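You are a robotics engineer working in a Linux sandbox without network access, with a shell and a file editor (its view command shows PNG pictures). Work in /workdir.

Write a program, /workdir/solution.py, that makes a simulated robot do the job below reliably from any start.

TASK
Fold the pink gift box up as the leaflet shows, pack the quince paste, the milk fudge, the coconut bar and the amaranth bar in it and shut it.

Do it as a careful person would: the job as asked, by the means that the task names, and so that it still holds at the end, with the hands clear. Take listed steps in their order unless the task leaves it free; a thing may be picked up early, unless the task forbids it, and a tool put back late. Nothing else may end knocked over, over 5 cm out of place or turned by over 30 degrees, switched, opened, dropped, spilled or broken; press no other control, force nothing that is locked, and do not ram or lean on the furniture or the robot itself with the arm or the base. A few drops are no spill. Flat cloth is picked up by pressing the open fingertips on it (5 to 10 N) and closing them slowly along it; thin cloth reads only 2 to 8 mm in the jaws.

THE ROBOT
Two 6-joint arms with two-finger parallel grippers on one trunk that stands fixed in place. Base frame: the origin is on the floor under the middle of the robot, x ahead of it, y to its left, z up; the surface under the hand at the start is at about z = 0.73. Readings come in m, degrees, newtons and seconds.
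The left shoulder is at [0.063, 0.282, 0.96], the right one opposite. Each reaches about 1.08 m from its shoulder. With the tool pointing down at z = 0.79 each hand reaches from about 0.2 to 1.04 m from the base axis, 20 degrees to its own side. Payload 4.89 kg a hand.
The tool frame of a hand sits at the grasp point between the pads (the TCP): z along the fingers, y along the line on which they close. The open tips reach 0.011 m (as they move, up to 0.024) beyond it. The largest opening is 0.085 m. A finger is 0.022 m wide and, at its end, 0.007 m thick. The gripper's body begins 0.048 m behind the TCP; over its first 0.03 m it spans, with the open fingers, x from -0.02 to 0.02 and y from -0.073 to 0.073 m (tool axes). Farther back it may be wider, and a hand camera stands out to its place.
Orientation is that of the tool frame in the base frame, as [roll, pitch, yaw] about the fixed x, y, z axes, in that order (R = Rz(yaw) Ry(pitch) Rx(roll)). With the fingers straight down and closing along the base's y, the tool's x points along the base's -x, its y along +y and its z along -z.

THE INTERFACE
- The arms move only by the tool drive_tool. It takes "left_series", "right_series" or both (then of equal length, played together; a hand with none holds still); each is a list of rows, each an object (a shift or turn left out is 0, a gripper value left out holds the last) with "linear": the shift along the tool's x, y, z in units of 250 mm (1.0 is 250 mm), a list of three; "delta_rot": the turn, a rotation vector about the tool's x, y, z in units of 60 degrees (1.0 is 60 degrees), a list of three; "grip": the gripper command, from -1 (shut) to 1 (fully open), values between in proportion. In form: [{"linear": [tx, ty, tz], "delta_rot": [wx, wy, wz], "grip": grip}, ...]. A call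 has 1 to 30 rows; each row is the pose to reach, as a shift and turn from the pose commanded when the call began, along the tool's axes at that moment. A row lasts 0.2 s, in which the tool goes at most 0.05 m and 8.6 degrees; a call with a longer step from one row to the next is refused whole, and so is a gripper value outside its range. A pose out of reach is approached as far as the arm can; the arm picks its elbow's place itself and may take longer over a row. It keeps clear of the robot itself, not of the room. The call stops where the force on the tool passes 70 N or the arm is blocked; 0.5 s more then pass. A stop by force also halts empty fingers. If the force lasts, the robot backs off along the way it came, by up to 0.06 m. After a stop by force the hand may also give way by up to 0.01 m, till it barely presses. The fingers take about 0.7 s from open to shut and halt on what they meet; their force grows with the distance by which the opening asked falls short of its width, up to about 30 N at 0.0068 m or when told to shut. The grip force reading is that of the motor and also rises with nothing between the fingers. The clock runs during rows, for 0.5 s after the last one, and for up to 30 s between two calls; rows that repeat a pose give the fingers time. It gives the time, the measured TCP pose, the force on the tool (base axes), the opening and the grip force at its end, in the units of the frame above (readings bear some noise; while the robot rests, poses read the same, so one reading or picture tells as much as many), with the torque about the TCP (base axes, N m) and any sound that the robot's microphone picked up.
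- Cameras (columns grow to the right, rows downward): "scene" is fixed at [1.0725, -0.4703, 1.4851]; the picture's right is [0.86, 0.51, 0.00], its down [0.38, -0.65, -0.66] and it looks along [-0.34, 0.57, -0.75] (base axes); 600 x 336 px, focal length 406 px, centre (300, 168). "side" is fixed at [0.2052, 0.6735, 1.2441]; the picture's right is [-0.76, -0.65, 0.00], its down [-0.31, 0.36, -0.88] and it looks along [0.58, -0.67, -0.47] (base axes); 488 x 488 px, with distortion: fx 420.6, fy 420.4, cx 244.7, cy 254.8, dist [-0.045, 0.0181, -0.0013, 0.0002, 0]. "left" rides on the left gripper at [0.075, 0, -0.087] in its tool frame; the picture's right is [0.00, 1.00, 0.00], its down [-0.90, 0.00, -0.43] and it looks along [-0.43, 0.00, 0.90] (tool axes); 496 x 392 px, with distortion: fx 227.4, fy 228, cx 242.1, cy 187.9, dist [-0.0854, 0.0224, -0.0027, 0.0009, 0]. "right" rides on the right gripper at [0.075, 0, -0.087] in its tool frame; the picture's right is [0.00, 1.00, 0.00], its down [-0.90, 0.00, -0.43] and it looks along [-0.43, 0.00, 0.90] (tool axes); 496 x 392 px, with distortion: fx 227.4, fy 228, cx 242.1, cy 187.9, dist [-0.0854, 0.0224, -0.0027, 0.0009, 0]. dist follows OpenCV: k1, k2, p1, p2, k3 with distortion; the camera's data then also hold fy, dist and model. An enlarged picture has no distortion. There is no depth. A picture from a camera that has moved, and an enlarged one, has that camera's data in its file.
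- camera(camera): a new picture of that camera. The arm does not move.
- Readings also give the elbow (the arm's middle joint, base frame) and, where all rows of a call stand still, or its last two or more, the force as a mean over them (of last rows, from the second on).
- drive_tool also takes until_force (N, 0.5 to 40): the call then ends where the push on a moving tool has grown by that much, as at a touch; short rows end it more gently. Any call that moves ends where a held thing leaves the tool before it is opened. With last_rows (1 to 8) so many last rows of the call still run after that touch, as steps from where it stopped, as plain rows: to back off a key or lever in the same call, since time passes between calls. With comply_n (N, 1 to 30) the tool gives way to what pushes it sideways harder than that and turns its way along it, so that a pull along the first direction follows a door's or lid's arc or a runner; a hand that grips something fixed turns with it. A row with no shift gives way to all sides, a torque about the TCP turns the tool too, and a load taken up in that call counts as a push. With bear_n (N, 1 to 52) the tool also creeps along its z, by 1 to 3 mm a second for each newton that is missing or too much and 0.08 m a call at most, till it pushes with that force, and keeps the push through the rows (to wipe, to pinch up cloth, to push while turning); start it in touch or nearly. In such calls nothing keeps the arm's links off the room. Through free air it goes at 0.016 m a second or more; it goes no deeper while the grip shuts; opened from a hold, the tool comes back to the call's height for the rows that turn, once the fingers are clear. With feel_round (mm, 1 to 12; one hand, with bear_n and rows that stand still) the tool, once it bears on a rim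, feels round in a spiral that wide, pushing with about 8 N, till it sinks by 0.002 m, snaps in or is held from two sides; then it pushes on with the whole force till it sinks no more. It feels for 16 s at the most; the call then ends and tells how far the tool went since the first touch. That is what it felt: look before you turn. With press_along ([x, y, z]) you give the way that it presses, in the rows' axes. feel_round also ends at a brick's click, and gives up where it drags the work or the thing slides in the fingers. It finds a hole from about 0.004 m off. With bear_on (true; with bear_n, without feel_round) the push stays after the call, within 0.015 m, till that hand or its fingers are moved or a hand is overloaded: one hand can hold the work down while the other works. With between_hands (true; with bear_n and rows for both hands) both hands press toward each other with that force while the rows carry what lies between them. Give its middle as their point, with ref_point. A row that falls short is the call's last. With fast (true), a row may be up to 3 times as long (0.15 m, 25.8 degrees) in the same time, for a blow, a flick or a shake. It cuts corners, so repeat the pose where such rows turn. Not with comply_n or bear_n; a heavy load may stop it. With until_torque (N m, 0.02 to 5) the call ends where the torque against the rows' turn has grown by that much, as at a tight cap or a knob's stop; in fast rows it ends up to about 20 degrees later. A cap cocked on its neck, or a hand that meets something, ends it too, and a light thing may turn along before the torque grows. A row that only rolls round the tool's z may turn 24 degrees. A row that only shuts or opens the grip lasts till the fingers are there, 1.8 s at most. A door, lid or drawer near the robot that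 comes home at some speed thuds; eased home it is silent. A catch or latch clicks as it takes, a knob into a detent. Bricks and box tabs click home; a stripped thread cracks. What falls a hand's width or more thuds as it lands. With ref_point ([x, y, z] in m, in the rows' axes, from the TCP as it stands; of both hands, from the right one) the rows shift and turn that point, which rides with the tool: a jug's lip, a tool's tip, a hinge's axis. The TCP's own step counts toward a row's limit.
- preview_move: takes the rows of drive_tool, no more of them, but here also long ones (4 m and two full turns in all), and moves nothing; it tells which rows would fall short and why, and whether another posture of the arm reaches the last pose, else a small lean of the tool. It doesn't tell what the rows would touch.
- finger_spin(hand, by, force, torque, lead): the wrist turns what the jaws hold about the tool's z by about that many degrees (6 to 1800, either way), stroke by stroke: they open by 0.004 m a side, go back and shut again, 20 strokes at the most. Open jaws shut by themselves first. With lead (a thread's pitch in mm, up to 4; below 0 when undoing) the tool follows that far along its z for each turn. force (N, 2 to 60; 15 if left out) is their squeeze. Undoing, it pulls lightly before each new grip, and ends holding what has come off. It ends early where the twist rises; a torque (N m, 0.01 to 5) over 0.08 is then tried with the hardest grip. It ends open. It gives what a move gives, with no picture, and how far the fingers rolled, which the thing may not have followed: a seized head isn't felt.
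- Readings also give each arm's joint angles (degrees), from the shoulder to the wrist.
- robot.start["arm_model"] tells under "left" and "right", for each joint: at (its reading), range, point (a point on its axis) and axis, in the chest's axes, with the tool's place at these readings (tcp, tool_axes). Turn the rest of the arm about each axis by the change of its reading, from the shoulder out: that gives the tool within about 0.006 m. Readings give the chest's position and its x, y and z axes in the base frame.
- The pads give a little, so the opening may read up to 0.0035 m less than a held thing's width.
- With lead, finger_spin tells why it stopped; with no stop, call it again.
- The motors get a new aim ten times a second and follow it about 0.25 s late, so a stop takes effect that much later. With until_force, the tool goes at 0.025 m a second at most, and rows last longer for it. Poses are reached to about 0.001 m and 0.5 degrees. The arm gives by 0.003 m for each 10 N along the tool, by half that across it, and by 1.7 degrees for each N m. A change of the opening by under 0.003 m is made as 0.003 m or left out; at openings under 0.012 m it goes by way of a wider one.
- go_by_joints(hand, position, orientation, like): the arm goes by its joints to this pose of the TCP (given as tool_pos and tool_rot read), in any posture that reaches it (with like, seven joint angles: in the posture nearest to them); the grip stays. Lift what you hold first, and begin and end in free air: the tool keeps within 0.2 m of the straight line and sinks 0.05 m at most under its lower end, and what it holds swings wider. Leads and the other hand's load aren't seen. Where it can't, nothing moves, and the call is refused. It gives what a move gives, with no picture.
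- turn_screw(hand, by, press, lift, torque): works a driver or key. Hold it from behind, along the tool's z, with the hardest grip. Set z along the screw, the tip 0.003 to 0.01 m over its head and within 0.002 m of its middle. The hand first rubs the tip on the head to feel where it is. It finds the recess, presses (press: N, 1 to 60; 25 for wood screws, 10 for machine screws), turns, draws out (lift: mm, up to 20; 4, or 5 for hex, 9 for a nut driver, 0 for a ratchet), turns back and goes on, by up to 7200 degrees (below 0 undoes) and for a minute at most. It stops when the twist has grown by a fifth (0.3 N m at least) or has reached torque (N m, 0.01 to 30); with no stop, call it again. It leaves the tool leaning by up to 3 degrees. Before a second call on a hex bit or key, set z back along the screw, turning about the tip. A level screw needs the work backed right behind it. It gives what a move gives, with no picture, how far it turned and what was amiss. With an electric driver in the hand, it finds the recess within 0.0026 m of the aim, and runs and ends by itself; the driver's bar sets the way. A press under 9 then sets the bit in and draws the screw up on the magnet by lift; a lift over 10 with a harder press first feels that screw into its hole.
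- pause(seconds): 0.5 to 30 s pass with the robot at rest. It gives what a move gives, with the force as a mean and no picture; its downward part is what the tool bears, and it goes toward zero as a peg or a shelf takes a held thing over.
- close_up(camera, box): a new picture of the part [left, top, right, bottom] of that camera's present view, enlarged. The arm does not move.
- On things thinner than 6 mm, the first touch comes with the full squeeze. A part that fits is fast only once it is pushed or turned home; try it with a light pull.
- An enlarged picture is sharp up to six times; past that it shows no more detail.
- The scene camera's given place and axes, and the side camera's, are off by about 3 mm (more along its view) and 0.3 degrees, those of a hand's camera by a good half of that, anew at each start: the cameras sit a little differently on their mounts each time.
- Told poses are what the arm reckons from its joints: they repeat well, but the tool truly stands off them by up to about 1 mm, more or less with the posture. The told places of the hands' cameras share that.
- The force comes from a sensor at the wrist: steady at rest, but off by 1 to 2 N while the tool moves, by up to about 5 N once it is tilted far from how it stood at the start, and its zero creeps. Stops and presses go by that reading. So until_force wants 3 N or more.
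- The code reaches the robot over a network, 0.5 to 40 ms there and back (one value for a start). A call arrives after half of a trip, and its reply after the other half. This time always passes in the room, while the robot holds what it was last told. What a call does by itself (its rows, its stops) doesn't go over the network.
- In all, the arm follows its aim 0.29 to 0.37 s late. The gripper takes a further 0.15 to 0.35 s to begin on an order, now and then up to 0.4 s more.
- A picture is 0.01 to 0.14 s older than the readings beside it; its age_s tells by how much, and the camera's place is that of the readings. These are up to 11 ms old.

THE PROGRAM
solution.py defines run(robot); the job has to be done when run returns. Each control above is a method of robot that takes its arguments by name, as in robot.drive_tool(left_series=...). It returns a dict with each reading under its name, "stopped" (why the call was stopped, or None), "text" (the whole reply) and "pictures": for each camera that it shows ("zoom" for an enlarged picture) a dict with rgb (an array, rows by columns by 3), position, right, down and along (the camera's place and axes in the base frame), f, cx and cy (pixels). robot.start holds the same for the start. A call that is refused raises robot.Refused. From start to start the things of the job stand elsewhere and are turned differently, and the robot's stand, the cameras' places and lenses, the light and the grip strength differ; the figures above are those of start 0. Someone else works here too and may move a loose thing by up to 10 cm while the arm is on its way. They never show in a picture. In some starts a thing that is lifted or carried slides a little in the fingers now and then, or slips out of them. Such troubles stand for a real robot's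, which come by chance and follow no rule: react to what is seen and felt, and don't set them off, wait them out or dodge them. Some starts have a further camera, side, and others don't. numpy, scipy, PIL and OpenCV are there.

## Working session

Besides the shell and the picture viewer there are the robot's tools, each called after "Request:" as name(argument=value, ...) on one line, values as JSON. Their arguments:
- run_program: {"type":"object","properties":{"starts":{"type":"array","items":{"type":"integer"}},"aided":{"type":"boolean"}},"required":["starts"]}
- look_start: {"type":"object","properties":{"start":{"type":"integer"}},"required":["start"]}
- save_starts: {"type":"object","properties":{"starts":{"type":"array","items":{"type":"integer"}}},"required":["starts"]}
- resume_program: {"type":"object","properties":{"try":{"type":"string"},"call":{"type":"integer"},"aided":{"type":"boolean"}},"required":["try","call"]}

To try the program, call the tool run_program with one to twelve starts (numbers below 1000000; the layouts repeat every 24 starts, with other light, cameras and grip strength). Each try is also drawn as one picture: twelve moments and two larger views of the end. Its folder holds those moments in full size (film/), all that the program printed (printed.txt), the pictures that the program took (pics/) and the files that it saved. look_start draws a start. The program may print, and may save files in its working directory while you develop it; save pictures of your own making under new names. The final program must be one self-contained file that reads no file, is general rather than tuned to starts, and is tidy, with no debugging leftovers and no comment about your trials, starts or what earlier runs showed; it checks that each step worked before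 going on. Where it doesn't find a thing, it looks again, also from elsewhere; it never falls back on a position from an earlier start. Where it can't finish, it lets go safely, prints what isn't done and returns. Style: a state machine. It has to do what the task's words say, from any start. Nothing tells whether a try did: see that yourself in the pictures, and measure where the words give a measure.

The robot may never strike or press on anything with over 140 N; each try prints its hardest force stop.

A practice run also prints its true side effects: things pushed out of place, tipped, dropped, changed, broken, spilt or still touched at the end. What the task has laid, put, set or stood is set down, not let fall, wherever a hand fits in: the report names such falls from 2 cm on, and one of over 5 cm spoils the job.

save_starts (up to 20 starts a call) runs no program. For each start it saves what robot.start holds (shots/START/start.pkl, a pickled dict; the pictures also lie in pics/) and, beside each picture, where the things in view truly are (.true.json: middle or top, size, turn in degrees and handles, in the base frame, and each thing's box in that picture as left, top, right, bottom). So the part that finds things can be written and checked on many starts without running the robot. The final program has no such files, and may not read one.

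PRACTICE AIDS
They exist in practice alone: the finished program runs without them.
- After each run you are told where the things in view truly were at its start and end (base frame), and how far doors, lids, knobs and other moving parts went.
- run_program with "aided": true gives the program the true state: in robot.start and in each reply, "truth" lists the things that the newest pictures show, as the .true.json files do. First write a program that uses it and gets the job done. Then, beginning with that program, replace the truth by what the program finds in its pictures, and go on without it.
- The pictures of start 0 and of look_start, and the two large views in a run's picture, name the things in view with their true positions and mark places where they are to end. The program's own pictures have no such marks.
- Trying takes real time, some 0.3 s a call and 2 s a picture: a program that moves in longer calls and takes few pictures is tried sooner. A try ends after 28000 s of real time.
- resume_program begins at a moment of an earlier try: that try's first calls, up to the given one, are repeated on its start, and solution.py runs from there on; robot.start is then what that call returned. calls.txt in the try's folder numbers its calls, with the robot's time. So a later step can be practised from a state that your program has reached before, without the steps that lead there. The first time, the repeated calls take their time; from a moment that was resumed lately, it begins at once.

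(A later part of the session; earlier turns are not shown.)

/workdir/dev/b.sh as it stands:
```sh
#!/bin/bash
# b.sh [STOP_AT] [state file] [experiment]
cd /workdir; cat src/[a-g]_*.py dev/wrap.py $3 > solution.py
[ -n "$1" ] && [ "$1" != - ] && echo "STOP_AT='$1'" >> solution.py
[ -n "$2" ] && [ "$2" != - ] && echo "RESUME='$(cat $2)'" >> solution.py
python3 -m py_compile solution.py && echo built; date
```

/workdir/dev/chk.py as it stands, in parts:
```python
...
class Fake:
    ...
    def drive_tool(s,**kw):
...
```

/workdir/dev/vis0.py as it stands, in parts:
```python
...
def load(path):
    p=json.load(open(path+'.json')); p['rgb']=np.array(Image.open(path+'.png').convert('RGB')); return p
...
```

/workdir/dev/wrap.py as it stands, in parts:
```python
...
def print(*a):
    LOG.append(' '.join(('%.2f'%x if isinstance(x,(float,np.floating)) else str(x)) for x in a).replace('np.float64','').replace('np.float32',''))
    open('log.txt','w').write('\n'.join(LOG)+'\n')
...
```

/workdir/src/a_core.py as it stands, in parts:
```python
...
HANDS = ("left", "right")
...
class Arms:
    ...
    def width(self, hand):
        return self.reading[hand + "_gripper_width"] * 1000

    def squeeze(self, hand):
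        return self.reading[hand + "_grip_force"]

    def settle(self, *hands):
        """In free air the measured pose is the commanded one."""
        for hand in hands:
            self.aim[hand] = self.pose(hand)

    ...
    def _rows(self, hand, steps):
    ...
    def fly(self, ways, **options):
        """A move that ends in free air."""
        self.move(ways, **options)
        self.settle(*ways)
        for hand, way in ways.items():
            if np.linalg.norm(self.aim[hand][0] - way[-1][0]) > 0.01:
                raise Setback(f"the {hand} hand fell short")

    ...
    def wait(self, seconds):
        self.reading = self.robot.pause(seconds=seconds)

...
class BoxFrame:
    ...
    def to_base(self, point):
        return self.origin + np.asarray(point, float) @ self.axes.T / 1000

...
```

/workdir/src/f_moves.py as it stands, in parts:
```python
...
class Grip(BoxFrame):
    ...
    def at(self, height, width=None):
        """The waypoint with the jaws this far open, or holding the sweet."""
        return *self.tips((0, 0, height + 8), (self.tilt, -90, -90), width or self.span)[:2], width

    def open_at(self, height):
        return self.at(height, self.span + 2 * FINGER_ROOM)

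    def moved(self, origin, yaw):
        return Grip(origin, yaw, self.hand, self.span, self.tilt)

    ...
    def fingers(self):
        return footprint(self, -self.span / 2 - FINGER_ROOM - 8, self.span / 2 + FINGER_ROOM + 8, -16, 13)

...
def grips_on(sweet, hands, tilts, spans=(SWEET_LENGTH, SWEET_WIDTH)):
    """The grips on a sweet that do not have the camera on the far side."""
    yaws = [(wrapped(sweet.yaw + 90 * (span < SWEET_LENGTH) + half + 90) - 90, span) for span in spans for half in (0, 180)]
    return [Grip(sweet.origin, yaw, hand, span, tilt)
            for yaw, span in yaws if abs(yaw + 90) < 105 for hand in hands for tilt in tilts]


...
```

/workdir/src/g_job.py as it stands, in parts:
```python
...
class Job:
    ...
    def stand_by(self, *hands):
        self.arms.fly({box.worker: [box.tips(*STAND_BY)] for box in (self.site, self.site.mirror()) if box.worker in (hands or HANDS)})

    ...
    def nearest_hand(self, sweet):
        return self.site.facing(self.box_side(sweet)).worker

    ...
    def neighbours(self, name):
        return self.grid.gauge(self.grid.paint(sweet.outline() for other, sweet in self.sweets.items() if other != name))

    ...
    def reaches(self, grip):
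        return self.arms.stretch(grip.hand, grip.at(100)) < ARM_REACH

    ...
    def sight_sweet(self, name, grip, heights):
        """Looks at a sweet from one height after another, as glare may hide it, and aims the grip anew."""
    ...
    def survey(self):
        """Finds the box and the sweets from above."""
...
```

```bash
cd /workdir && for d in runs/061_*; do echo $d; cat $d/log.txt | cut -c1-300; done
```

```text
runs/061_start1
#2 SURVEY 14s 738,98,-124.2 e(-1,-1,0) site [642.  80.] -1 coc0.78e2 qui0.54e2 mil0.48e3 ama0.40e7
qui 6 1.9/1.2 1.0/1.1 1.0/1.1 1.9/1.6/0.9 1.6/1.3 2.1/1.6 1.1/0.9 0.1*/0.9 1.3/0.6/1.3 1.7/1.2 1.4/0.2/1.2 1.9/0.6 1.2/1.0 0.8/1.7/0.9
mil 18 1.8/2.0 2.0/1.9 0.1*/0.0 0.0/0.0 0.0/0.1 0.1/0.0 0.1/0.0 0.0/0.1 0.1/0.0 0.1/0.0 0.1/0.0 0.0/0.1 0.1/0.0 0.0/0.1
[271s #38] end
runs/061_start15
#2 SURVEY 13s 797,-120,-105.5 e(-1,1,0) site [640. -90.] 1 coc0.64e3 qui0.61e2 mil0.51e2 ama0.38e5
qui 6 1.0/1.0 0.2/1.1 1.1/1.0 1.6/1.3 1.5/1.3 1.8/1.5 1.5/1.3 1.3/0.9 0.2*/0.1/3.7 7.3/0.1*/2.6 1.6/0.7 1.9/1.0/1.6* 1.3/1.6 1.5/1.2
milk fudge moved
#40 SURVEY 156s 797,-120,-105.4 e(-1,1,0)
mil 6 1.2/1.7 1.2/1.0 1.1/0.9 3.3/3.2 1.0/0.9 3.7/3.4 1.8/1.5 0.9/1.0 3.6/2.8 1.0/1.0 1.0/0.5 1.0/0.8 1.3/1.2 1.5/0.1*/3.0
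ama 30 2.3/2.5 4.7/4.4 1.7/1.4 4.3/4.4 3.9/3.7/4.4 1.6/1.0 3.8/3.3 3.8/3.7 1.5/1.8 4.2/4.4 2.1/1.7 4.2/4.2 1.7/1.3 4.2/3.8
[406s #68] end
runs/061_start18
#2 SURVEY 13s 732,-67,-69.5 e(-0,-0,-0) site [592. -20.] 1 coc0.68e4 qui0.66e0 mil0.52e3 ama0.39e1
qui 6 1.4/0.7 1.4/1.2 1.9/0.9 1.5/1.0 1.1/1.2 1.0/0.9 1.1/0.8 1.7/1.2/0.4 1.1/0.6 1.6/0.5/1.5 1.6/1.5 1.6/0.8 1.1/1.7/0.7 1.2/1.0
mil 6 2.8/3.0 0.1*/0.0 0.0/0.1 0.0/0.0 0.1/0.1 0.0/0.0 0.1/0.1 0.0/0.0 0.1/0.1 0.1/0.1 0.0/0.1 0.0/0.0 0.1/0.1 0.0/0.0
ama 18 4.5/4.2 4.5/4.4/3.7 0.0*/0.1 0.0/0.1 0.2/0.0 0.1/0.1 0.0/0.0 0.2/0.2 0.0/0.2 0.1/0.0 0.0/0.1 0.1/0.1 0.1/0.1 0.2/0.2
[394s #49] end
runs/061_start20
#2 SURVEY 13s 688,-27,-66.8 e(-1,-0,-0) site [592. -20.] 1 coc0.84e3 qui0.66e2 mil0.60e3 ama0.40e2
qui 6 1.0/0.8 1.6/1.0 1.1/0.6 1.2/0.2 1.5/1.3 1.3/0.4 1.0/1.1 1.0/1.1 1.0/1.2 1.3/0.9 1.2/1.0 4.8*/1.2/2.0* 1.0/1.0 0.6/0.5
mil 6 1.5/1.4 1.1/1.2 2.9/3.0 1.4/1.2 3.3/2.7 1.8/1.9 2.9/3.6 3.1/2.5 0.8/1.2 2.9/3.0 1.2/1.6/0.8 3.4/3.0 1.2/1.2 2.6/3.2
ama 6 4.5/4.2 0.0*/0.1/0.8 0.5/0.6 0.8/0.5 0.3/0.0 0.0/0.0 0.0/0.1 0.3/0.4 0.0/0.1 0.7/0.4 1.1/0.3 1.0/0.7 0.7/0.4 0.0/0.0
[381s #49] end
runs/061_start9
#2 SURVEY 13s 826,-11,96.4 e(-0,-0,-0) site [542.   0.] 1 coc0.93e2 qui0.56e0 mil0.55e4 ama0.48e1
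quince paste moved
#29 SURVEY 35s 826,-11,96.3 e(-0,0,-0)
qui 6 1.4/1.4 1.9/1.0 1.4/0.9 1.6/0.6 1.2/0.8 1.1/0.9 1.5/1.6 1.6/1.0 2.1/1.6 1.8/0.7 1.3/1.7 2.1/1.4 0.7/1.0 1.4*/1.0
mil 6 1.8/1.3 0.0*/0.3 0.2/0.8 0.9/1.0 0.0/0.1 0.5/0.1/7.1 4.8*/2.9 2.7/2.0/3.0 2.6/1.9 0.5/0.1 0.0/0.1 0.1/0.2 0.1/0.1 0.7/0.1
ama 6 1.8/1.4 0.1*/0.9 1.1/0.8 1.3*/1.1 0.3*/0.5 1.3/1.3 1.2/0.0 0.8/0.5 1.7/1.4 1.1/1.2 0.1*/0.9 0.7/1.4 1.3/1.3 1.1/1.6
[398s #68] end
```

```bash
cd /workdir && ls runs | tail -50 | tr '\n' ' '; cat dev/x59.py; for d in runs/059_*; do echo $d; cat $d/log.txt | cut -c1-400 | head -14; done
```

```text
048_start5 049_start10 049_start11 049_start13 049_start14 049_start2 049_start6 049_start7 049_start8 050_start10 051_start10 052_start10 052_start14 052_start15 052_start16 052_start18 052_start19 052_start7 052_start8 053_start10 053_start15 053_start18 054_start10 054_start15 054_start16 054_start18 054_start20 054_start9 055_start18 055_start9 056_start18 056_start9 057_start9 058_start15 058_start18 058_start20 058_start9 059_start18 059_start20 059_start9 060_start1 060_start15 060_start18 060_start20 060_start9 061_start1 061_start15 061_start18 061_start20 061_start9 def experiment(job,spy):
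    a=job.arms; job.survey(); job.stand_by(); rng=np.random.default_rng(1)
    def rows(h,steps,**k):
        r=spy.r.drive_tool(**{h+'_series':a._rows(h,steps)},**k); a.reading=r
        if r['stopped']: a.settle(h)
        else: a.aim[h]=steps[-1][:2]
        return ('*' if 'left the' in r['stopped'] else '!') if r['stopped'] else ''
    for name in ('milk fudge','amaranth bar','quince paste'):
        for attempt in range(2):
            s=job.sweets[name]; nb=job.neighbours(name); span=58.
            G=[g for g in grips_on(s,HANDS,(6,18,30),[span]) if job.reaches(g) and nb(g.fingers())>2]
            if not G: break
            g=max(G,key=lambda g:20*(g.hand==job.nearest_hand(s))-g.tilt/6); h=g.hand
            a.fly({h:[g.open_at(130)]})
            try:
                for heights in ((100,140),(40,70,100)): g=job.sight_sweet(name,g,heights)
            except Setback: print(name,'moved'); job.survey(); job.stand_by(); continue
            a.fly({h:[g.open_at(30)]}); a.fly({h:[g.open_at(0)]},stride=16)
            q=name[0]=='q'; D=6 if q else 2.6
            st=lambda e:f'{a.width(h):.1f}/{a.squeeze(h)}{e}'
            o=[]
            for n in range(7):
                rows(h,[g.at(0,span+8)]*2); e=rows(h,[g.at(0,span+1.2)]*2); o.append('|'+e)
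                rows(h,[g.at(16)]); rows(h,[(*a.aim[h],span-D)]*6); f0=a.force(h)[2]
                e=rows(h,[g.at(z) for z in (12,10,8,6,4,2,0)]+[g.at(0)]*8,until_force=12); o.append(st(e)+f'z{a.force(h)[2]-f0:.0f}')
                a.wait(0.5); o.append(f'{a.squeeze(h)}')
            print(name[:3],g.tilt,'wedge',*o)
            rows(h,[g.at(0,span+8)]*2); o=[st(rows(h,[(*a.aim[h],span-D-1)]))]
            for n in range(5): o.append(st(rows(h,[(*a.aim[h],None)]*25)))
            o.append('lifted '+st(rows(h,[g.at(10)])))
            for n in range(4): o.append(st(rows(h,[(*a.aim[h],None)]*25)))
            print('   steady',*o); rows(h,[g.at(0.5)])
            rows(h,[(*a.aim[h],span+20)]); a.move({h:[g.open_at(0)]*2}); a.fly({h:[g.open_at(130)]}); job.stand_by()
            break
runs/059_start18
#2 SURVEY 14s 732,-67,-69.5 e(-0,-0,-0) site [592.   0.] 1 coc0.68e4 qui0.65e0 mil0.52e3 ama0.39e1
mil 6 wedge | 55.5/1.0!z3 0.2 | 56.1/2.6!z4 1.7 | 55.5/0.7!z3 1.3 | 54.3/0.5!z5 1.8 | 55.5/1.3!z4 0.7 | 57.6/8.8z1 8.8 | 57.6/8.6z1 7.8
   steady 57.3/10.3 57.3/10.5 57.3/10.6 57.3/10.7 57.3/11.0 57.3/9.8 lifted 57.3/10.7 57.3/10.8 57.3/10.4 57.3/10.5 56.7/10.3
ama 18 wedge | 56.4/3.1!z-0 3.0 | 56.4/3.8z3 4.0 | 56.4/3.7z4 3.7 | 56.4/3.3z5 3.5 | 56.4/2.9!z0 2.4 | 56.4/3.4z4 3.8 | 56.4/3.6z4 4.0
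   steady 56.1/5.1 56.1/5.4 56.1/4.9 56.1/5.1 56.1/4.6 56.1/4.9 lifted 56.1/4.2 56.1/4.7 56.1/4.8 56.1/4.2 56.1/4.2
qui 6 wedge | 50.4/0.9!z6 0.6 | 52.8/0.4!z4 0.9 | 52.5/0.3!z3 0.7 | 52.8/0.0!z3 0.6 | 52.5/0.2!z4 0.4 | 51.9/0.8!z5 1.2 | 52.8/0.7!z4 1.2
   steady 50.7/8.9 51.3/4.8* 51.6/5.4 51.6/5.5 51.6/5.2 51.6/5.0 lifted 50.7/3.0 50.7/2.4 50.7/2.4 50.7/2.5 50.7/1.9
[429s #73] end
runs/059_start20
#2 SURVEY 13s 688,-27,-66.8 e(-1,-0,-0) site [592. -20.] 1 coc0.83e3 qui0.66e2 mil0.60e3 ama0.40e2
mil 6 wedge | 56.4/2.4z4 2.8 | 56.0/2.9!z1 3.1 | 55.7/0.1z0 0.0 | 55.7/0.1z1 0.0 | 55.7/0.1z0 0.0 | 55.7/0.1z0 0.0 | 55.7/0.1z-0 0.0
   steady 54.7/0.1 54.7/0.2 54.7/0.0 54.7/0.0 54.7/0.1 54.7/0.1 lifted 54.7/0.0 54.7/0.1 54.7/0.0 54.7/0.0 54.7/0.0
ama 6 wedge | 56.8/4.1z4 4.4 | 56.8/3.8!z2 3.1 | 56.8/4.1z5 3.6 | 56.8/4.1z5 3.6 | 56.8/3.1z4 3.3 | 56.8/3.8z4 3.3 | 56.8/3.3z3 3.5
   steady 56.8/0.0* 54.7/3.1 54.7/3.2 54.7/3.5 54.7/3.1 54.7/3.0 lifted 54.7/2.4 54.7/3.1 54.7/3.0 54.7/2.4 54.7/2.7
qui 6 wedge | 52.8/1.6z11 1.7 | 53.2/3.6!z4 3.3 | 52.1/0.1!z1 0.6 | 50.3/1.2!z7 0.3 | 42.8/1.4!z5 0.4 | 53.6/3.1z11 3.4 | 52.4/0.3!z4 0.8
   steady 53.6/9.9 53.6/8.3 53.2/7.2 53.2/7.2 53.2/7.1 53.2/7.3 lifted 50.0/1.5* 51.1/0.1 51.1/0.1 51.1/0.1 51.1/0.1
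[433s #73] end
runs/059_start9
#2 SURVEY 13s 826,-11,96.3 e(-0,-0,-0) site [542.   0.] 1 coc0.93e2 qui0.57e0 mil0.55e2 ama0.48e1
mil 6 wedge | 56.4/2.2!z-0 2.2 | 56.4/3.4z4 2.6 | 55.2/1.3!z4 0.6 | 56.4/1.9z0 2.2 | 56.7/2.7z4 2.1 | 56.7/2.3z3 2.4 | 56.7/2.7z3 2.4
   steady 56.1/3.1 56.1/2.9 56.1/3.2 56.1/2.9 56.1/3.2 56.1/3.2 lifted 56.1/2.7 56.1/2.8 56.1/2.3 56.1/2.8 56.1/3.3
ama 6 wedge | 56.7/3.5z4 3.7 | 56.4/2.4z0 2.0 | 56.4/2.6z4 2.8 | 56.4/2.2z3 2.2 | 56.4/2.1z2 2.3 | 56.4/2.3z3 1.7 | 56.4/2.5z4 2.7
   steady 56.1/3.3 56.1/3.1 56.1/3.2 56.1/3.0 56.1/3.3 56.1/2.9 lifted 56.1/3.0 56.1/3.3 56.1/2.9 56.1/3.2 56.1/3.0
qui 6 wedge | 52.1/0.4!z5 0.7 | 52.7/2.2!z4 0.0 | 49.9/7.0!z5 0.8 | 52.4/0.0!z0 0.7 | 52.1/0.9!z3 0.0 | 52.4/2.2!z5 0.8 | 52.4/2.3!z6 0.2
   steady 55.2/13.1 55.2/12.6 55.2/12.5 55.2/13.0 55.2/12.5 55.2/12.2 lifted 49.3/0.6* 52.1/0.1 52.1/0.4 52.1/0.2 52.1/0.5
[429s #73] end
```

```bash
cd /workdir && for d in runs/048_* runs/049_* runs/052_*; do echo "$d $(grep -m1 pinch_front $d/log.txt | sed 's/.*F=//') :: $(grep '   pick' $d/log.txt | awk '{printf "%s%s %s %s | ",$3,$5,$7,$8}' | sed 's/w=//g;s/F=//g') $(grep -c 'close_on.*left the' $d/log.txt)"; done; cat dev/x55.py; cat runs/055_start9/log.txt runs/056_start9/log.txt runs/057_start9/log.txt | cut -c1-600
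```

```text
runs/048_start0 23.9 :: mil58 56.1 3.7 | ama58 56.8 4.8 | qui58 50.8 3.2 | mil58 56.1 4.1 | coc58 58.4 8.3 | ama58 56.1 4.9 |  0
runs/048_start1 36.7 :: coc34 34.0 5.5 | mil58 55.6 5.1 | ama34 32.8 4.6 | qui58 50.4 4.1 | mil58 55.3 6.4 | coc58 58.0 12.5 | ama58 55.6 8.0 |  1
runs/048_start12 21.9 :: coc58 82.4 0.1 | coc34 34.0 3.6 | mil58 55.9 3.5 | qui34 29.7 3.6 | qui58 50.0 3.3 | mil58 55.6 4.1 | coc58 58.1 7.9 | ama58 55.9 4.8 |  1
runs/048_start17 32.5 :: qui34 29.3 3.8 | mil58 56.0 3.9 | qui58 50.4 3.7 | mil58 55.6 4.4 | coc58 58.4 10.9 | ama58 56.0 5.0 |  0
runs/048_start2 29.3 :: coc34 34.1 4.6 | mil34 32.9 3.8 | ama58 56.4 4.5 | qui58 50.5 3.7 | mil58 56.1 4.4 |  0
runs/048_start3 31.0 :: mil34 32.8 3.3 | qui58 50.4 3.6 | mil58 55.5 4.9 | coc58 58.8 9.6 | ama58 56.4 5.4 |  0
runs/048_start4 36.3 :: mil58 55.7 3.8 | ama34 32.9 5.5 | qui58 50.3 4.1 | mil58 55.7 4.3 | coc58 58.3 9.7 | ama58 56.4 6.6 |  0
runs/048_start5 23.7 :: qui58 50.8 3.6 | ama58 56.4 4.7 | qui58 50.8 3.7 | mil58 55.9 4.1 | coc58 58.1 8.9 | ama58 55.9 4.7 |  0
runs/049_start10 18.1 :: coc58 58.3 5.8 | qui34 29.7 1.3 | ama34 33.2 3.7 | qui58 50.8 3.2 | mil58 56.1 4.4 | coc58 58.1 5.2 | ama58 56.3 4.6 |  0
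runs/049_start11 26.0 :: ama58 56.4 5.3 | qui58 50.7 3.8 | mil58 56.0 3.2 | coc58 58.0 6.9 | ama58 82.5 0.1 | ama58 56.4 5.4 |  0
runs/049_start13 35.4 :: coc58 58.0 9.0 | qui58 50.8 4.2 | qui58 50.4 4.2 | mil58 55.2 4.4 | coc58 58.0 10.4 | ama58 56.0 5.6 |  0
runs/049_start14  :: qui58 50.3 4.0 | mil58 56.1 5.2 | mil58 55.8 4.6 | mil58 55.8 3.9 | mil58 55.8 4.8 | mil58 55.8 4.8 | mil58 55.8 4.4 | mil58 55.8 4.7 | mil58 55.8 4.8 | mil58 56.1 4.3 | mil58 55.8 4.5 | mil58 82.3 0.0 | mil58 55.8 4.6 | mil58 55.8 4.7 |  0
runs/049_start2 29.3 :: coc34 34.1 4.5 | mil58 56.1 4.2 | ama58 56.1 5.4 | qui58 50.8 3.3 | mil58 56.1 3.8 | coc58 58.9 9.3 | ama58 56.1 4.9 |  0
runs/049_start6 25.2 :: mil34 32.8 3.9 | qui58 82.0 0.1 | qui58 50.8 3.7 | mil58 56.4 4.4 | coc58 58.0 6.6 | ama58 56.0 3.4 |  0
runs/049_start7  :: coc58 57.9 6.5 | coc58 57.9 6.3 | coc58 57.9 7.4 | coc58 57.9 6.5 | coc58 57.9 6.8 | coc58 57.9 6.0 | coc58 57.9 6.4 | coc58 57.9 7.0 | coc58 57.9 6.7 | coc58 57.9 6.3 | coc58 57.9 6.5 | coc58 57.9 6.8 | coc58 57.9 6.9 | coc58 57.9 7.1 |  0
runs/049_start8  :: coc58 82.5 0.0 | mil58 56.1 2.7 | ama58 56.4 4.0 | ama58 56.4 4.0 | ama58 56.4 4.6 | ama58 56.4 4.2 | ama58 56.4 4.2 | ama58 56.4 4.5 | ama58 56.7 4.3 | ama58 56.4 4.0 | ama58 56.4 4.2 | ama58 56.4 4.1 | ama58 56.4 4.6 | ama58 56.4 4.0 |  0
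runs/052_start10 18.1 :: coc58 58.3 7.5 | qui34 29.7 0.8 | qui58 50.4 3.8 | mil58 56.1 3.6 | coc58 58.3 5.3 | ama58 56.1 5.9 |  1
runs/052_start14 33.2 :: qui58 50.3 3.9 | mil58 55.8 6.2 | ama58 56.4 5.0 | qui58 50.0 3.3 | mil58 55.8 6.2 | coc58 58.1 9.3 | ama58 56.1 4.7 |  1
runs/052_start15 35.1 :: coc58 58.4 15.0 | ama58 82.5 0.1 | ama58 82.5 0.1 | ama58 82.5 0.1 | ama58 82.5 0.0 | ama58 82.5 0.1 | ama58 81.8 0.1 | ama58 81.8 0.0 | ama58 81.8 0.1 | ama58 81.8 0.0 | ama58 81.8 0.0 | ama58 81.8 0.1 | ama58 81.8 0.1 | ama58 54.5 0.8 | qui58 49.2 3.7 | mil58 82.5 0.1 | mil58 81.8 0.0 | mil58 81.8 0.1 |  3
runs/052_start16 21.6 :: qui34 29.4 1.2 | mil58 82.6 0.0 | mil34 32.6 3.3 |  1
runs/052_start18 30.2 :: mil34 32.7 4.1 | ama34 32.7 5.9 | qui58 50.1 4.0 | mil58 82.5 0.0 | mil58 82.5 0.1 | mil58 54.3 1.0 | coc58 57.9 12.4 | ama58 56.1 6.1 |  1
runs/052_start19 18.4 :: coc34 34.5 4.6 | mil58 56.4 4.8 | qui58 50.1 3.3 | mil58 56.0 4.4 | coc58 58.4 6.0 | ama58 56.4 3.9 |  0
runs/052_start7 17.1 :: coc58 57.9 8.5 | qui58 50.9 3.0 | mil58 56.0 5.8 | ama58 56.3 5.3 | qui58 49.9 3.6 | mil58 55.7 3.6 | coc58 57.9 8.6 | ama58 56.0 4.9 |  0
runs/052_start8 15.4 :: qui58 50.4 3.5 | mil58 55.5 3.7 | ama58 56.4 4.9 | qui58 50.4 2.9 | mil58 56.1 3.2 | coc58 57.9 6.3 | coc58 58.8 6.9 | ama58 56.4 4.8 |  0
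def experiment(job,spy):
    r=spy.r; h='right'
    p=r.camera(camera=h); print(list(p.keys())[:30], p['text'][:200])
    def ask(w,lin=0.0):
        return r.drive_tool(**{h+'_series':[{'grip':float(2*w/85-1),'linear':[lin,0,0]}]})
    def show(q,t0): return f"{q['time']-t0:.2f}:{q[h+'_gripper_width']*1000:.1f}/{q[h+'_grip_force']}"
    if 'time' in p:
      for k in range(4):
        t0=ask(85)['time']; t0=r.pause(seconds=0.5)['time']; q=ask(20,0.004*(-1)**k); o=[show(q,t0)]
        for i in range(8): _time.sleep(0.05); o.append(show(r.camera(camera=h),t0))
        print(*o)
    for lin in (0,0.004):
        o=[]
        for k in range(30):
            ask(63); t0=r.pause(seconds=0.5)['time']; q=ask(54,lin*(-1)**k); q2=r.pause(seconds=0.5); o.append(show(q,t0)+f">{q2[h+'_gripper_width']*1000:.1f}")
        print(lin,*o)
['stopped', 'text', 'every row is in reach', 'truth', 'pictures'] every row is in reach
Traceback (most recent call last):
  File "solution.py", line 1741, in run
    try: experiment(job,spy) if 'experiment' in globals() else job.work(state)
         ~~~~~~~~~~^^^^^^^^^
  File "solution.py", line 1756, in experiment
    for i in range(10): _time.sleep(0.05); o.append(show(poll(),t0))
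                                                    ~~~~^^^^^^^^^^^
  File "solution.py", line 1753, in show
    def show(q,t0): return f"{q['time']-t0:.2f}:{q[h+'_gripper_width']*1000:.1f}/{q[h+'_grip_force']}"
                              ~^^^^^^^^
KeyError: 'time'

[0s #2] end
['stopped', 'text', 'taken', 'truth', 'pictures'] taken
0 1.20:54.2/0.0>54.2 1.20:54.2/0.1>54.2 1.20:54.2/0.0>54.2 1.20:54.2/0.1>54.2 1.20:54.2/0.0>54.2 1.20:54.2/0.1>54.2 1.20:54.2/0.0>54.2 1.10:54.2/0.0>54.2 1.20:54.2/0.0>54.2 1.20:54.2/0.1>54.2 1.20:54.2/0.1>54.2 1.20:54.2/0.0>54.2 1.20:54.2/0.0>54.2 1.20:54.2/0.0>54.2 1.00:54.2/0.1>54.2 1.40:54.2/0.1>54.2 1.20:54.2/0.0>54.2 1.20:54.2/0.0>54.2 1.20:54.2/0.1>54.2 1.20:54.2/0.1>54.2 1.20:54.2/0.0>54.2 1.20:54.2/0.1>54.2 1.20:54.2/0.1>54.2 1.20:54.2/0.0>54.2 1.20:54.2/0.0>54.2 1.20:54.2/0.0>54.2 1.00:54.2/0.1>54.2 1.20:54.2/0.0>54.2 1.20:54.2/0.1>54.2 1.20:54.2/0.1>54.2
0.00 1.30:54.2/0.0>54.2 1.40:54.2/0.1>54.2 1.40:53.9/0.1>53.9 1.40:53.9/0.1>53.9 1.40:53.9/0.1>53.9 1.40:53.9/0.1>53.9 1.40:53.9/0.1>53.9 1.40:53.9/0.1>53.9 1.40:53.9/0.1>53.9 1.40:53.9/0.1>53.9 1.40:53.9/0.0>53.9 1.40:53.9/0.2>53.9 1.40:53.9/0.1>53.9 1.40:53.9/0.1>53.9 1.40:53.9/0.1>53.9 1.40:53.9/0.1>53.9 1.40:53.9/0.1>53.9 1.40:53.9/0.0>53.9 1.40:53.9/0.1>53.9 1.40:53.9/0.0>53.9 1.40:53.9/0.1>53.9 1.40:53.9/0.0>53.9 1.40:53.9/0.1>53.9 1.40:53.9/0.0>53.9 1.40:53.9/0.0>53.9 1.40:53.9/0.0>53.9 1.40:53.9/0.0>53.9 1.40:53.9/0.0>53.9 1.40:53.9/0.1>53.9 1.40:53.9/0.1>53.9
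[0s #2] end
45.5:78.1/0.0
time: 46.8 | left_tool_pos: [0.542, 0.2896, 0.9108] | left_tool_rot: [-179.8, 0.2, -179.9] | left_ft_force: [0.9, -0.3, -0.7] | left_mean force: [0.95, -0.2, -0.53] | left_ft_torque: [0.04, 0.12, 0.02] | left_gripper_width: 0.0853 | left_grip_force: 0.0 | left_joint angles: [-0.5, 8.3, 0.0, 117.4, 125.9, 89.8, -0.4] | left_elbow: [0.121, 0.4139, 1.3811] | right_tool_pos: [0.8022, -0.2665, 0.7526] | right_tool_rot: [179.8, 6.4, -141.0] | right_ft_force: [-0.6, -0.4, 3.0] | right_mean force: [-0.07, -0.01, 0.37] | right_ft_torque: [0.03, 0.08, 0.0] | right_gripper_width: 0.0542 | right_grip_forc
[{'name': 'milk fudge', 'centre': [0.801, -0.267, 0.739], 'size': [0.058, 0.034, 0.017], 'yaw': 129.0, 'tilt': 0, 'foot_top_z': [0.73, 0.747]}]
46.8:54.2/21.3 47.8:56.4/0.1 48.8:54.2/2.2 49.9:54.9/1.6
53.5:55.2/1.1 54.5:55.2/1.0 55.5:55.2/0.9 56.6:55.2/0.5
60.0:51.5/15.9 61.0:54.9/0.8 62.0:55.2/0.8 63.0:55.2/0.6
66.7:54.2/1.1 67.7:54.2/1.0 68.7:54.2/1.2 69.7:54.2/1.3
73.5:55.2/1.0 74.6:54.9/1.1 75.6:55.2/1.2 76.6:55.2/0.9
80.4:54.2/1.7 81.4:54.2/1.1 82.5:54.2/1.1 83.5:54.2/1.0
87.1:55.2/1.2 88.1:54.9/1.1 89.1:54.9/1.4 90.1:55.2/1.0
94.0:54.2/0.8 95.0:54.2/1.3 96.0:54.2/1.1 97.0:54.2/0.7
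100.7:55.2/1.1 101.7:55.2/0.4 102.7:55.2/1.1 103.7:55.2/0.9
[{'name': 'milk fudge', 'centre': [0.801, -0.267, 0.739], 'size': [0.058, 0.034, 0.017], 'yaw': 129.0, 'tilt': 0, 'foot_top_z': [0.73, 0.747]}]
107.5:54.2/1.5 108.5:54.2/1.2 109.5:54.2/1.3 110.6:54.2/1.0
```

```bash
cd /workdir && sed -n 95,125p runs/061_start18/calls.txt | cut -c1-220; grep -n "left the" runs/061_start*/calls.txt | cut -c1-260; ls runs/061_start18
```

```text
95 141.4 s drive_tool
96 142.7 s drive_tool
97 144.8 s drive_tool
98 146.4 s drive_tool
99 147.3 s drive_tool
100 148.3 s pause
101 148.3 s close_up
102 149.7 s drive_tool
103 150.7 s pause
104 150.7 s close_up
105 151.9 s drive_tool
106 153.0 s drive_tool
107 154.4 s drive_tool
108 156.5 s drive_tool
109 158.2 s drive_tool
110 159.7 s drive_tool
111 161.0 s drive_tool
112 162.5 s drive_tool
113 164.2 s drive_tool
114 165.9 s drive_tool
115 167.4 s drive_tool
116 168.7 s drive_tool
117 170.2 s drive_tool
118 172.3 s drive_tool
119 174.0 s drive_tool
120 175.4 s drive_tool
121 176.7 s drive_tool
122 178.2 s drive_tool
123 180.3 s drive_tool
124 182.0 s drive_tool
125 183.5 s drive_tool
calls.txt
film
film.png
log.txt
looks.json
pics
printed.txt
solution.py
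state_2.b64
```

```bash
cd /workdir && cat > dev/x62.py <<'E'
def experiment(job,spy):
    a=job.arms; job.survey(); job.stand_by(); rng=np.random.default_rng(1)
    def rows(h,steps,**k):
        r=spy.r.drive_tool(**{h+'_series':a._rows(h,steps)},**k); a.reading=r
        if r['stopped']: a.settle(h)
        else: a.aim[h]=steps[-1][:2]
        return '*' if r['stopped'] else ''
    for name in ('milk fudge','amaranth bar'):
        for attempt in range(2):
            s=job.sweets[name]; nb=job.neighbours(name); span=58.
            G=[g for g in grips_on(s,HANDS,(6,18,30),[span]) if job.reaches(g) and nb(g.fingers())>2]
            if not G: break
            g=max(G,key=lambda g:20*(g.hand==job.nearest_hand(s))-g.tilt/6); h=g.hand
            a.fly({h:[g.open_at(130)]})
            try:
                for heights in ((100,140),(40,70,100)): g=job.sight_sweet(name,g,heights)
            except Setback: print(name,'moved'); job.survey(); job.stand_by(); continue
            a.fly({h:[g.open_at(30)]}); a.fly({h:[g.open_at(0)]},stride=16)
            w=58-3.5
            for n in range(6):
                gj=g.moved(g.to_base((rng.uniform(-.7,.7),0,0)),g.yaw+rng.uniform(-1,1))
                e0=rows(h,[gj.at(3,64)]*4); t0=a.reading['time']
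                e=rows(h,[gj.at(0,w)]); t1=a.reading['time']; o=[f'{a.width(h):.1f}/{a.squeeze(h)}{e}']
                film=[]
                for i in range(24):
                    p=spy.r.camera(camera=h)['pictures'][h]; film.append(p['rgb']); _time.sleep(0.04)
                np.save(f'film_{name[:3]}{n}.npy',np.array(film))
                a.wait(0.5); t2=a.reading['time']
                print(name[:3],n,f'{t1-t0:.2f} {t2-t1:.2f}',*o,f'{a.width(h):.1f}/{a.squeeze(h)}')
                rows(h,[gj.open_at(0.5)]*3)
            a.fly({h:[g.open_at(130)]}); job.stand_by()
            break
E
dev/b.sh - - dev/x62.py
```

```text
built
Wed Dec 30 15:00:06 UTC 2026
```

Request:
run_program(starts=[9,18], aided=true)

```text
start 9: the program ran to its end; ended at 121 s after 374 calls; force stops 0; side effects: none; picture: runs/062_start9/film.png
truly, at the start (base frame, m): pink gift box middle [0.826, -0.011, 0.731], turned 96.0 degrees; quince paste middle [0.624, 0.314, 0.739], turned 10.0 degrees; pink gift box inside top [0.822, -0.012, 0.732], turned 96.0 degrees; milk fudge middle [0.802, -0.267, 0.739], turned 130.0 degrees; coconut bar middle [0.626, -0.275, 0.739], turned -68.0 degrees; amaranth bar middle [0.679, 0.181, 0.739], turned -30.0 degrees; brass wing nut middle [0.74, 0.397, 0.83], turned -90.0 degrees; pink gift box left lid wing middle [0.678, -0.125, 0.731], turned to 0.0 degrees (shut 90.0, open 0.0); pink gift box tuck flap middle [0.595, -0.037, 0.731], turned to -0.0 degrees (shut 90.0, open 0.0); mill bridge middle [0.74, 0.461, 0.819], turned -90.0 degrees; pink gift box lid middle [0.669, -0.029, 0.731], turned to -0.0 degrees (shut 90.0, open 0.0); brass wing nut middle [0.74, 0.525, 0.83], turned -90.0 degrees; pink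 gift box left back ear middle [0.76, -0.126, 0.731], turned to 0.0 degrees (shut 90.0, open 0.0); new grinding disc middle [0.82, 0.321, 0.742], turned -90.0 degrees; pink gift box back wall middle [0.747, -0.02, 0.731], turned to -0.0 degrees (shut 90.0, open 0.0); pink gift box right lid wing middle [0.657, 0.067, 0.731], turned to 0.0 degrees (shut 90.0, open 0.0)
truly, at the end (base frame, m): pink gift box middle [0.826, -0.011, 0.731], turned 96.0 degrees; quince paste middle [0.624, 0.314, 0.739], turned 10.0 degrees; pink gift box inside top [0.822, -0.012, 0.732], turned 96.0 degrees; milk fudge middle [0.802, -0.266, 0.739], turned 129.0 degrees; coconut bar middle [0.626, -0.275, 0.739], turned -68.0 degrees; amaranth bar middle [0.68, 0.182, 0.739], turned -30.0 degrees; brass wing nut middle [0.74, 0.397, 0.83], turned -90.0 degrees; mill bridge middle [0.74, 0.461, 0.819], turned -90.0 degrees; pink gift box left lid wing middle [0.678, -0.125, 0.731], turned to 0.0 degrees (shut 90.0, open 0.0); pink gift box right lid wing middle [0.657, 0.067, 0.731], turned to 0.0 degrees (shut 90.0, open 0.0); pink gift box tuck flap middle [0.595, -0.037, 0.731], turned to -0.0 degrees (shut 90.0, open 0.0); brass wing nut middle [0.74, 0.525, 0.83], turned -90.0 degrees; pink gift box left back ear middle [0.76, -0.126, 0.731], turned to 0.0 degrees (shut 90.0, open 0.0); new grinding disc middle [0.82, 0.321, 0.742], turned -90.0 degrees; pink gift box right back ear middle [0.737, 0.086, 0.731], turned to 0.0 degrees (shut 90.0, open 0.0); pink gift box lid middle [0.669, -0.029, 0.731], turned to -0.0 degrees (shut 90.0, open 0.0)
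truly, parts that move: pink gift box left lid wing turns from 90 (shut) to 0 (open) degrees: 0 at the start, 0 to 0 on the way, 0 at the end; pink gift box tuck flap turns from 90 (shut) to 0 (open) degrees: -0 at the start, -0 to -0 on the way, -0 at the end; pink gift box lid turns from 90 (shut) to 0 (open) degrees: -0 at the start, -0 to -0 on the way, -0 at the end; pink gift box left back ear turns from 90 (shut) to 0 (open) degrees: 0 at the start, 0 to 0 on the way, 0 at the end; pink gift box back wall turns from 90 (shut) to 0 (open) degrees: -0 at the start, -0 to -0 on the way, -0 at the end; pink gift box right lid wing turns from 90 (shut) to 0 (open) degrees: 0 at the start, 0 to 0 on the way, 0 at the end; pink gift box right back ear turns from 90 (shut) to 0 (open) degrees: 0 at the start, 0 to 0 on the way, 0 at the end; pink gift box right outer wall turns from 90 (shut) to 0 (open) degrees: -0 at the start, -0 to -0 on the way, -0 at the end

start 18: the program ran to its end; ended at 127 s after 374 calls; force stops 0; side effects: none; picture: runs/062_start18/film.png
truly, at the start (base frame, m): pink gift box middle [0.732, -0.067, 0.731], turned -70.0 degrees; quince paste middle [0.734, 0.242, 0.739], turned 145.0 degrees; pink gift box inside top [0.736, -0.065, 0.732], turned -70.0 degrees; milk fudge middle [0.777, -0.282, 0.74], turned -82.0 degrees; coconut bar middle [0.928, -0.288, 0.739], turned 93.0 degrees; amaranth bar middle [0.947, 0.146, 0.739], turned 27.0 degrees; brass wing nut middle [0.79, 0.397, 0.83], turned -90.0 degrees; pink gift box left inner wall middle [0.674, 0.091, 0.731], turned to 0.0 degrees (shut 90.0, open 0.0); pink gift box right front ear middle [0.696, -0.194, 0.731], turned to -0.0 degrees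 (shut 90.0, open 0.0); pink gift box left wall top middle [0.684, 0.065, 0.731], turned to 0.0 degrees (shut 90.0, open 0.0); pink gift box left outer wall middle [0.693, 0.038, 0.731], turned to -0.0 degrees (shut 90.0, open 0.0); pink gift box left back ear middle [0.768, 0.06, 0.731], turned to 0.0 degrees (shut 90.0, open 0.0); pink gift box front wall middle [0.658, -0.094, 0.731], turned to 0.0 degrees (shut 90.0, open 0.0); pink gift box left front ear middle [0.622, 0.006, 0.731], turned to -0.0 degrees (shut 90.0, open 0.0); mill bridge middle [0.79, 0.461, 0.819], turned -90.0 degrees; pink gift box left lid wing middle [0.849, 0.079, 0.731], turned to 0.0 degrees (shut 90.0, open 0.0)
truly, at the end (base frame, m): pink gift box middle [0.732, -0.067, 0.731], turned -70.0 degrees; quince paste middle [0.734, 0.242, 0.739], turned 145.0 degrees; pink gift box inside top [0.736, -0.065, 0.732], turned -70.0 degrees; milk fudge middle [0.777, -0.282, 0.74], turned -84.0 degrees; coconut bar middle [0.928, -0.288, 0.739], turned 93.0 degrees; amaranth bar middle [0.944, 0.146, 0.739], turned 22.0 degrees; pink gift box right front ear middle [0.696, -0.194, 0.731], turned to -0.0 degrees (shut 90.0, open 0.0); brass wing nut middle [0.79, 0.397, 0.83], turned -90.0 degrees; pink gift box left inner wall middle [0.674, 0.091, 0.731], turned to -0.0 degrees (shut 90.0, open 0.0); pink gift box right inner wall middle [0.791, -0.225, 0.731], turned to -0.1 degrees (shut 90.0, open 0.0); pink gift box right wall top middle [0.781, -0.198, 0.731], turned to -0.0 degrees (shut 90.0, open 0.0); pink gift box left wall top middle [0.684, 0.065, 0.731], turned to -0.0 degrees (shut 90.0, open 0.0); pink gift box front wall middle [0.658, -0.094, 0.731], turned to 0.0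 degrees (shut 90.0, open 0.0); pink gift box right outer wall middle [0.771, -0.172, 0.731], turned to 0.1 degrees (shut 90.0, open 0.0); mill bridge middle [0.79, 0.461, 0.819], turned -90.0 degrees; pink gift box left outer wall middle [0.693, 0.038, 0.731], turned to -0.0 degrees (shut 90.0, open 0.0)
truly, parts that move: pink gift box left inner wall turns from 90 (shut) to 0 (open) degrees: 0 at the start, 0 to 0 on the way, -0 at the end; pink gift box right front ear turns from 90 (shut) to 0 (open) degrees: -0 at the start, -0 to -0 on the way, -0 at the end; pink gift box left wall top turns from 90 (shut) to 0 (open) degrees: 0 at the start, 0 to 0 on the way, -0 at the end; pink gift box left outer wall turns from 90 (shut) to 0 (open) degrees: -0 at the start, -0 to -0 on the way, -0 at the end; pink gift box left back ear turns from 90 (shut) to 0 (open) degrees: 0 at the start, 0 to 0 on the way, -0 at the end; pink gift box front wall turns from 90 (shut) to 0 (open) degrees: 0 at the start, 0 to 0 on the way, 0 at the end; pink gift box left front ear turns from 90 (shut) to 0 (open) degrees: -0 at the start, -0 to -0 on the way, -0 at the end; pink gift box left lid wing turns from 90 (shut) to 0 (open) degrees: 0 at the start, 0 to 0 on the way, 0 at the end
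```

```bash
cd /workdir && for d in runs/062_*; do echo $d; cat $d/log.txt | cut -c1-300; ls $d; done
```

```text
runs/062_start18
#2 SURVEY 13s 732,-67,-69.6 e(0,0,-0) site [592. -20.] 1 coc0.67e4 qui0.65e0 mil0.52e3 ama0.39e1
mil 0 1.30 2.60 56.4/5.1 56.4/4.8
mil 1 1.10 2.60 56.4/4.1 56.4/4.1
mil 2 1.50 2.70 56.1/5.8 56.1/5.6
mil 3 1.30 2.60 56.1/4.7 56.1/4.7
mil 4 1.30 2.60 56.1/4.6 56.4/4.0
mil 5 1.50 2.60 55.5/6.2 55.5/6.2
ama 0 1.50 2.60 56.7/7.0 56.7/7.0
ama 1 1.60 2.60 56.7/6.5 56.7/6.9
ama 2 1.50 2.70 53.1/29.0 55.2/3.0
ama 3 1.60 2.60 54.9/4.8 54.9/4.4
ama 4 1.50 2.60 55.5/2.5 55.5/3.0
ama 5 1.50 2.60 55.5/3.1 55.5/3.3
[127s #50] end
calls.txt
film
film.png
film_ama0.npy
film_ama1.npy
film_ama2.npy
film_ama3.npy
film_ama4.npy
film_ama5.npy
film_mil0.npy
film_mil1.npy
film_mil2.npy
film_mil3.npy
film_mil4.npy
film_mil5.npy
log.txt
looks.json
pics
printed.txt
solution.py
state_2.b64
runs/062_start9
#2 SURVEY 14s 825,-11,96.4 e(-0,-1,-0) site [542.   0.] 1 coc0.93e2 qui0.56e0 mil0.55e4 ama0.48e1
mil 0 1.20 2.60 56.1/3.2 56.1/3.1
mil 1 1.20 2.60 55.5/5.0 56.1/3.4
mil 2 1.20 2.60 56.1/4.3 56.1/4.2
mil 3 1.20 2.60 56.1/3.4 56.1/3.1
mil 4 1.40 2.60 56.1/4.4 56.1/4.3
mil 5 1.20 2.60 56.1/3.9 56.1/3.0
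ama 0 1.20 2.60 56.4/4.3 56.4/4.1
ama 1 1.20 2.60 56.1/5.5 55.5/2.0
ama 2 1.20 2.70 55.5/2.4 55.5/2.6
ama 3 1.20 2.60 55.5/1.9 55.5/2.6
ama 4 1.40 2.60 55.5/2.6 55.5/2.1
ama 5 1.20 2.60 56.1/2.5 56.1/3.6
[121s #50] end
calls.txt
film
film.png
film_ama0.npy
film_ama1.npy
film_ama2.npy
film_ama3.npy
film_ama4.npy
film_ama5.npy
film_mil0.npy
film_mil1.npy
film_mil2.npy
film_mil3.npy
film_mil4.npy
film_mil5.npy
log.txt
looks.json
pics
printed.txt
solution.py
state_2.b64
```

```bash
cd /workdir && python3 - <<'E'
import numpy as np, cv2
from PIL import Image
f=np.load('runs/062_start9/film_ama1.npy'); print(f.shape)
Image.fromarray(np.hstack([f[0],np.load('runs/062_start18/film_ama2.npy')[0]])).save('tmp/a.png')
for n in ('9/film_ama0','9/film_ama1','9/film_mil1','18/film_ama1','18/film_ama2'):
    f=np.load(f'runs/062_start{n}.npy').astype(np.float32)
    g=np.array([cv2.GaussianBlur(x.mean(2),(0,0),1.5) for x in f])
    print(n,[int((abs(g[i+1]-g[i])>12).sum()) for i in range(len(g)-1)])
E
```

```text
(24, 392, 496, 3)
9/film_ama0 [2, 7, 989, 53102, 1, 10, 60095, 79294, 0, 1424, 3608, 645, 1254, 11287, 6, 7897, 1915, 255, 156, 0, 30545, 14287, 0]
9/film_ama1 [68, 64400, 66, 0, 0, 0, 0, 67, 1724, 15, 9, 86, 2587, 2034, 2144, 10, 3857, 139, 15, 6, 0, 0, 861]
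9/film_mil1 [3185, 0, 0, 4907, 190, 0, 0, 0, 32, 17633, 0, 5, 78674, 163, 0, 5092, 146264, 37, 9, 0, 1215, 0, 2]
18/film_ama1 [0, 10, 0, 0, 0, 27, 0, 0, 1329, 0, 4, 0, 3, 0, 0, 23, 9, 0, 0, 281, 0, 0, 0]
18/film_ama2 [9012, 20790, 1905, 14540, 6323, 471, 28701, 126, 6839, 2395, 14, 27950, 9697, 437, 0, 0, 0, 0, 0, 27, 203, 0, 0]
```

View /workdir/tmp/a.png

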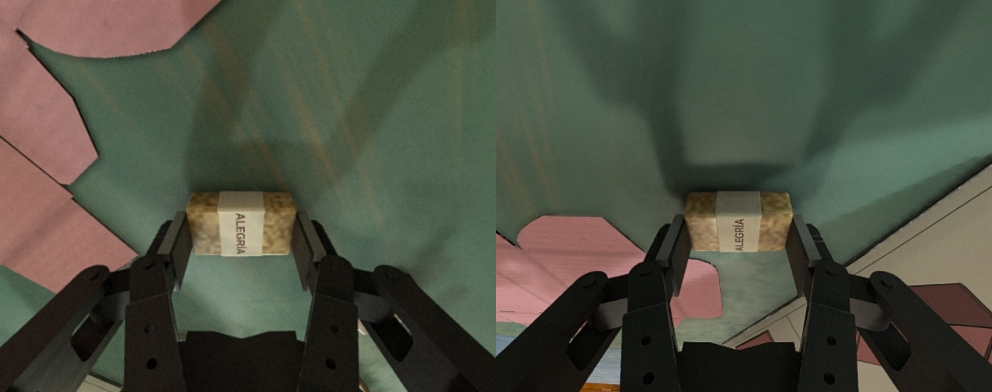

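```bash
cd /workdir && python3 - <<'E'
import numpy as np, cv2
np.set_printoptions(linewidth=220,precision=1,suppress=True)
def track(f,box):
    x0,y0,x1,y1=box; g=[cv2.resize(np.float32(x).mean(2),None,fx=4,fy=4,interpolation=cv2.INTER_CUBIC) for x in f]
    t=g[-1][4*y0:4*y1,4*x0:4*x1]; o=[]
    for im in g:
        m=cv2.matchTemplate(im[4*y0-60:4*y1+60,4*x0-80:4*x1+80],t,cv2.TM_CCOEFF_NORMED); y,x=np.unravel_index(m.argmax(),m.shape); o.append(((x-80)/4,(y-60)/4))
    return np.array(o).T
for n in ('9/film_ama0','9/film_ama1','9/film_mil1','18/film_ama2'):
    f=np.load(f'runs/062_start{n}.npy'); print(n)
    for name,b in (('L',(150,205,186,250)),('R',(300,205,335,250)),('S',(212,185,270,262))):
        x,y=track(f,b); print(' ',name,'x',x); 
        if name=='S': print(' ',name,'y',y)
E
```

```text
9/film_ama0
  L x [0. 0. 0. 0. 0. 0. 0. 0. 0. 0. 0. 0. 0. 0. 0. 0. 0. 0. 0. 0. 0. 0. 0. 0.]
  R x [0. 0. 0. 0. 0. 0. 0. 0. 0. 0. 0. 0. 0. 0. 0. 0. 0. 0. 0. 0. 0. 0. 0. 0.]
  S x [0. 0. 0. 0. 0. 0. 0. 0. 0. 0. 0. 0. 0. 0. 0. 0. 0. 0. 0. 0. 0. 0. 0. 0.]
  S y [0. 0. 0. 0. 0. 0. 0. 0. 0. 0. 0. 0. 0. 0. 0. 0. 0. 0. 0. 0. 0. 0. 0. 0.]
9/film_ama1
  L x [-0.2 -0.2 -0.2  0.   0.2  0.2  0.5  0.5  0.  -0.2 -0.5 -0.8 -0.8  0.8  2.   2.5  2.8  0.8  0.8  0.8  0.5  0.2  0.   0. ]
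  R x [ 0.2  0.2  0.2  0.   0.  -0.2 -0.2 -0.2  0.   0.2  0.5  0.8  0.8 -0.8 -2.  -2.5 -2.8 -0.8 -0.8 -0.8 -0.5 -0.2 -0.2  0. ]
  S x [0. 0. 0. 0. 0. 0. 0. 0. 0. 0. 0. 0. 0. 0. 0. 0. 0. 0. 0. 0. 0. 0. 0. 0.]
  S y [ 0.   0.   0.  -0.2 -0.2 -0.2 -0.2 -0.2 -0.2  0.   0.   0.   0.  -0.2 -0.5 -0.8 -0.8 -0.5 -0.2 -0.2  0.   0.   0.   0. ]
9/film_mil1
  L x [0.5 0.5 0.5 0.5 0.5 0.5 0.5 0.5 0.5 0.5 0.5 0.2 0.2 0.  0.  0.  0.  0.  0.  0.  0.  0.  0.  0. ]
  R x [-0.5 -0.5 -0.5 -0.5 -0.5 -0.5 -0.5 -0.5 -0.5 -0.5 -0.2 -0.2 -0.2 -0.2  0.   0.   0.   0.   0.   0.   0.   0.   0.   0. ]
  S x [0. 0. 0. 0. 0. 0. 0. 0. 0. 0. 0. 0. 0. 0. 0. 0. 0. 0. 0. 0. 0. 0. 0. 0.]
  S y [0. 0. 0. 0. 0. 0. 0. 0. 0. 0. 0. 0. 0. 0. 0. 0. 0. 0. 0. 0. 0. 0. 0. 0.]
18/film_ama2
  L x [ 2.2  0.  -8.8 -9.8 -2.  -4.2 -4.  -4.  -4.  -1.  -0.5 -0.2  0.   0.   0.   0.   0.   0.   0.   0.   0.   0.   0.   0. ]
  R x [-2.2  0.   9.  10.   2.   4.2  4.   4.   4.   1.   0.5  0.2  0.   0.   0.   0.   0.   0.   0.   0.   0.   0.   0.   0. ]
  S x [-0.2  0.2  0.8  0.5  0.5  0.5  0.  -0.8 -1.   0.   0.   0.   0.   0.   0.   0.   0.   0.   0.   0.   0.   0.   0.   0. ]
  S y [-1.2 -0.2  2.2  2.8  2.   0.8  0.2  0.2  0.2  0.2  0.2  0.   0.   0.   0.   0.   0.   0.   0.   0.   0.   0.   0.   0. ]
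```

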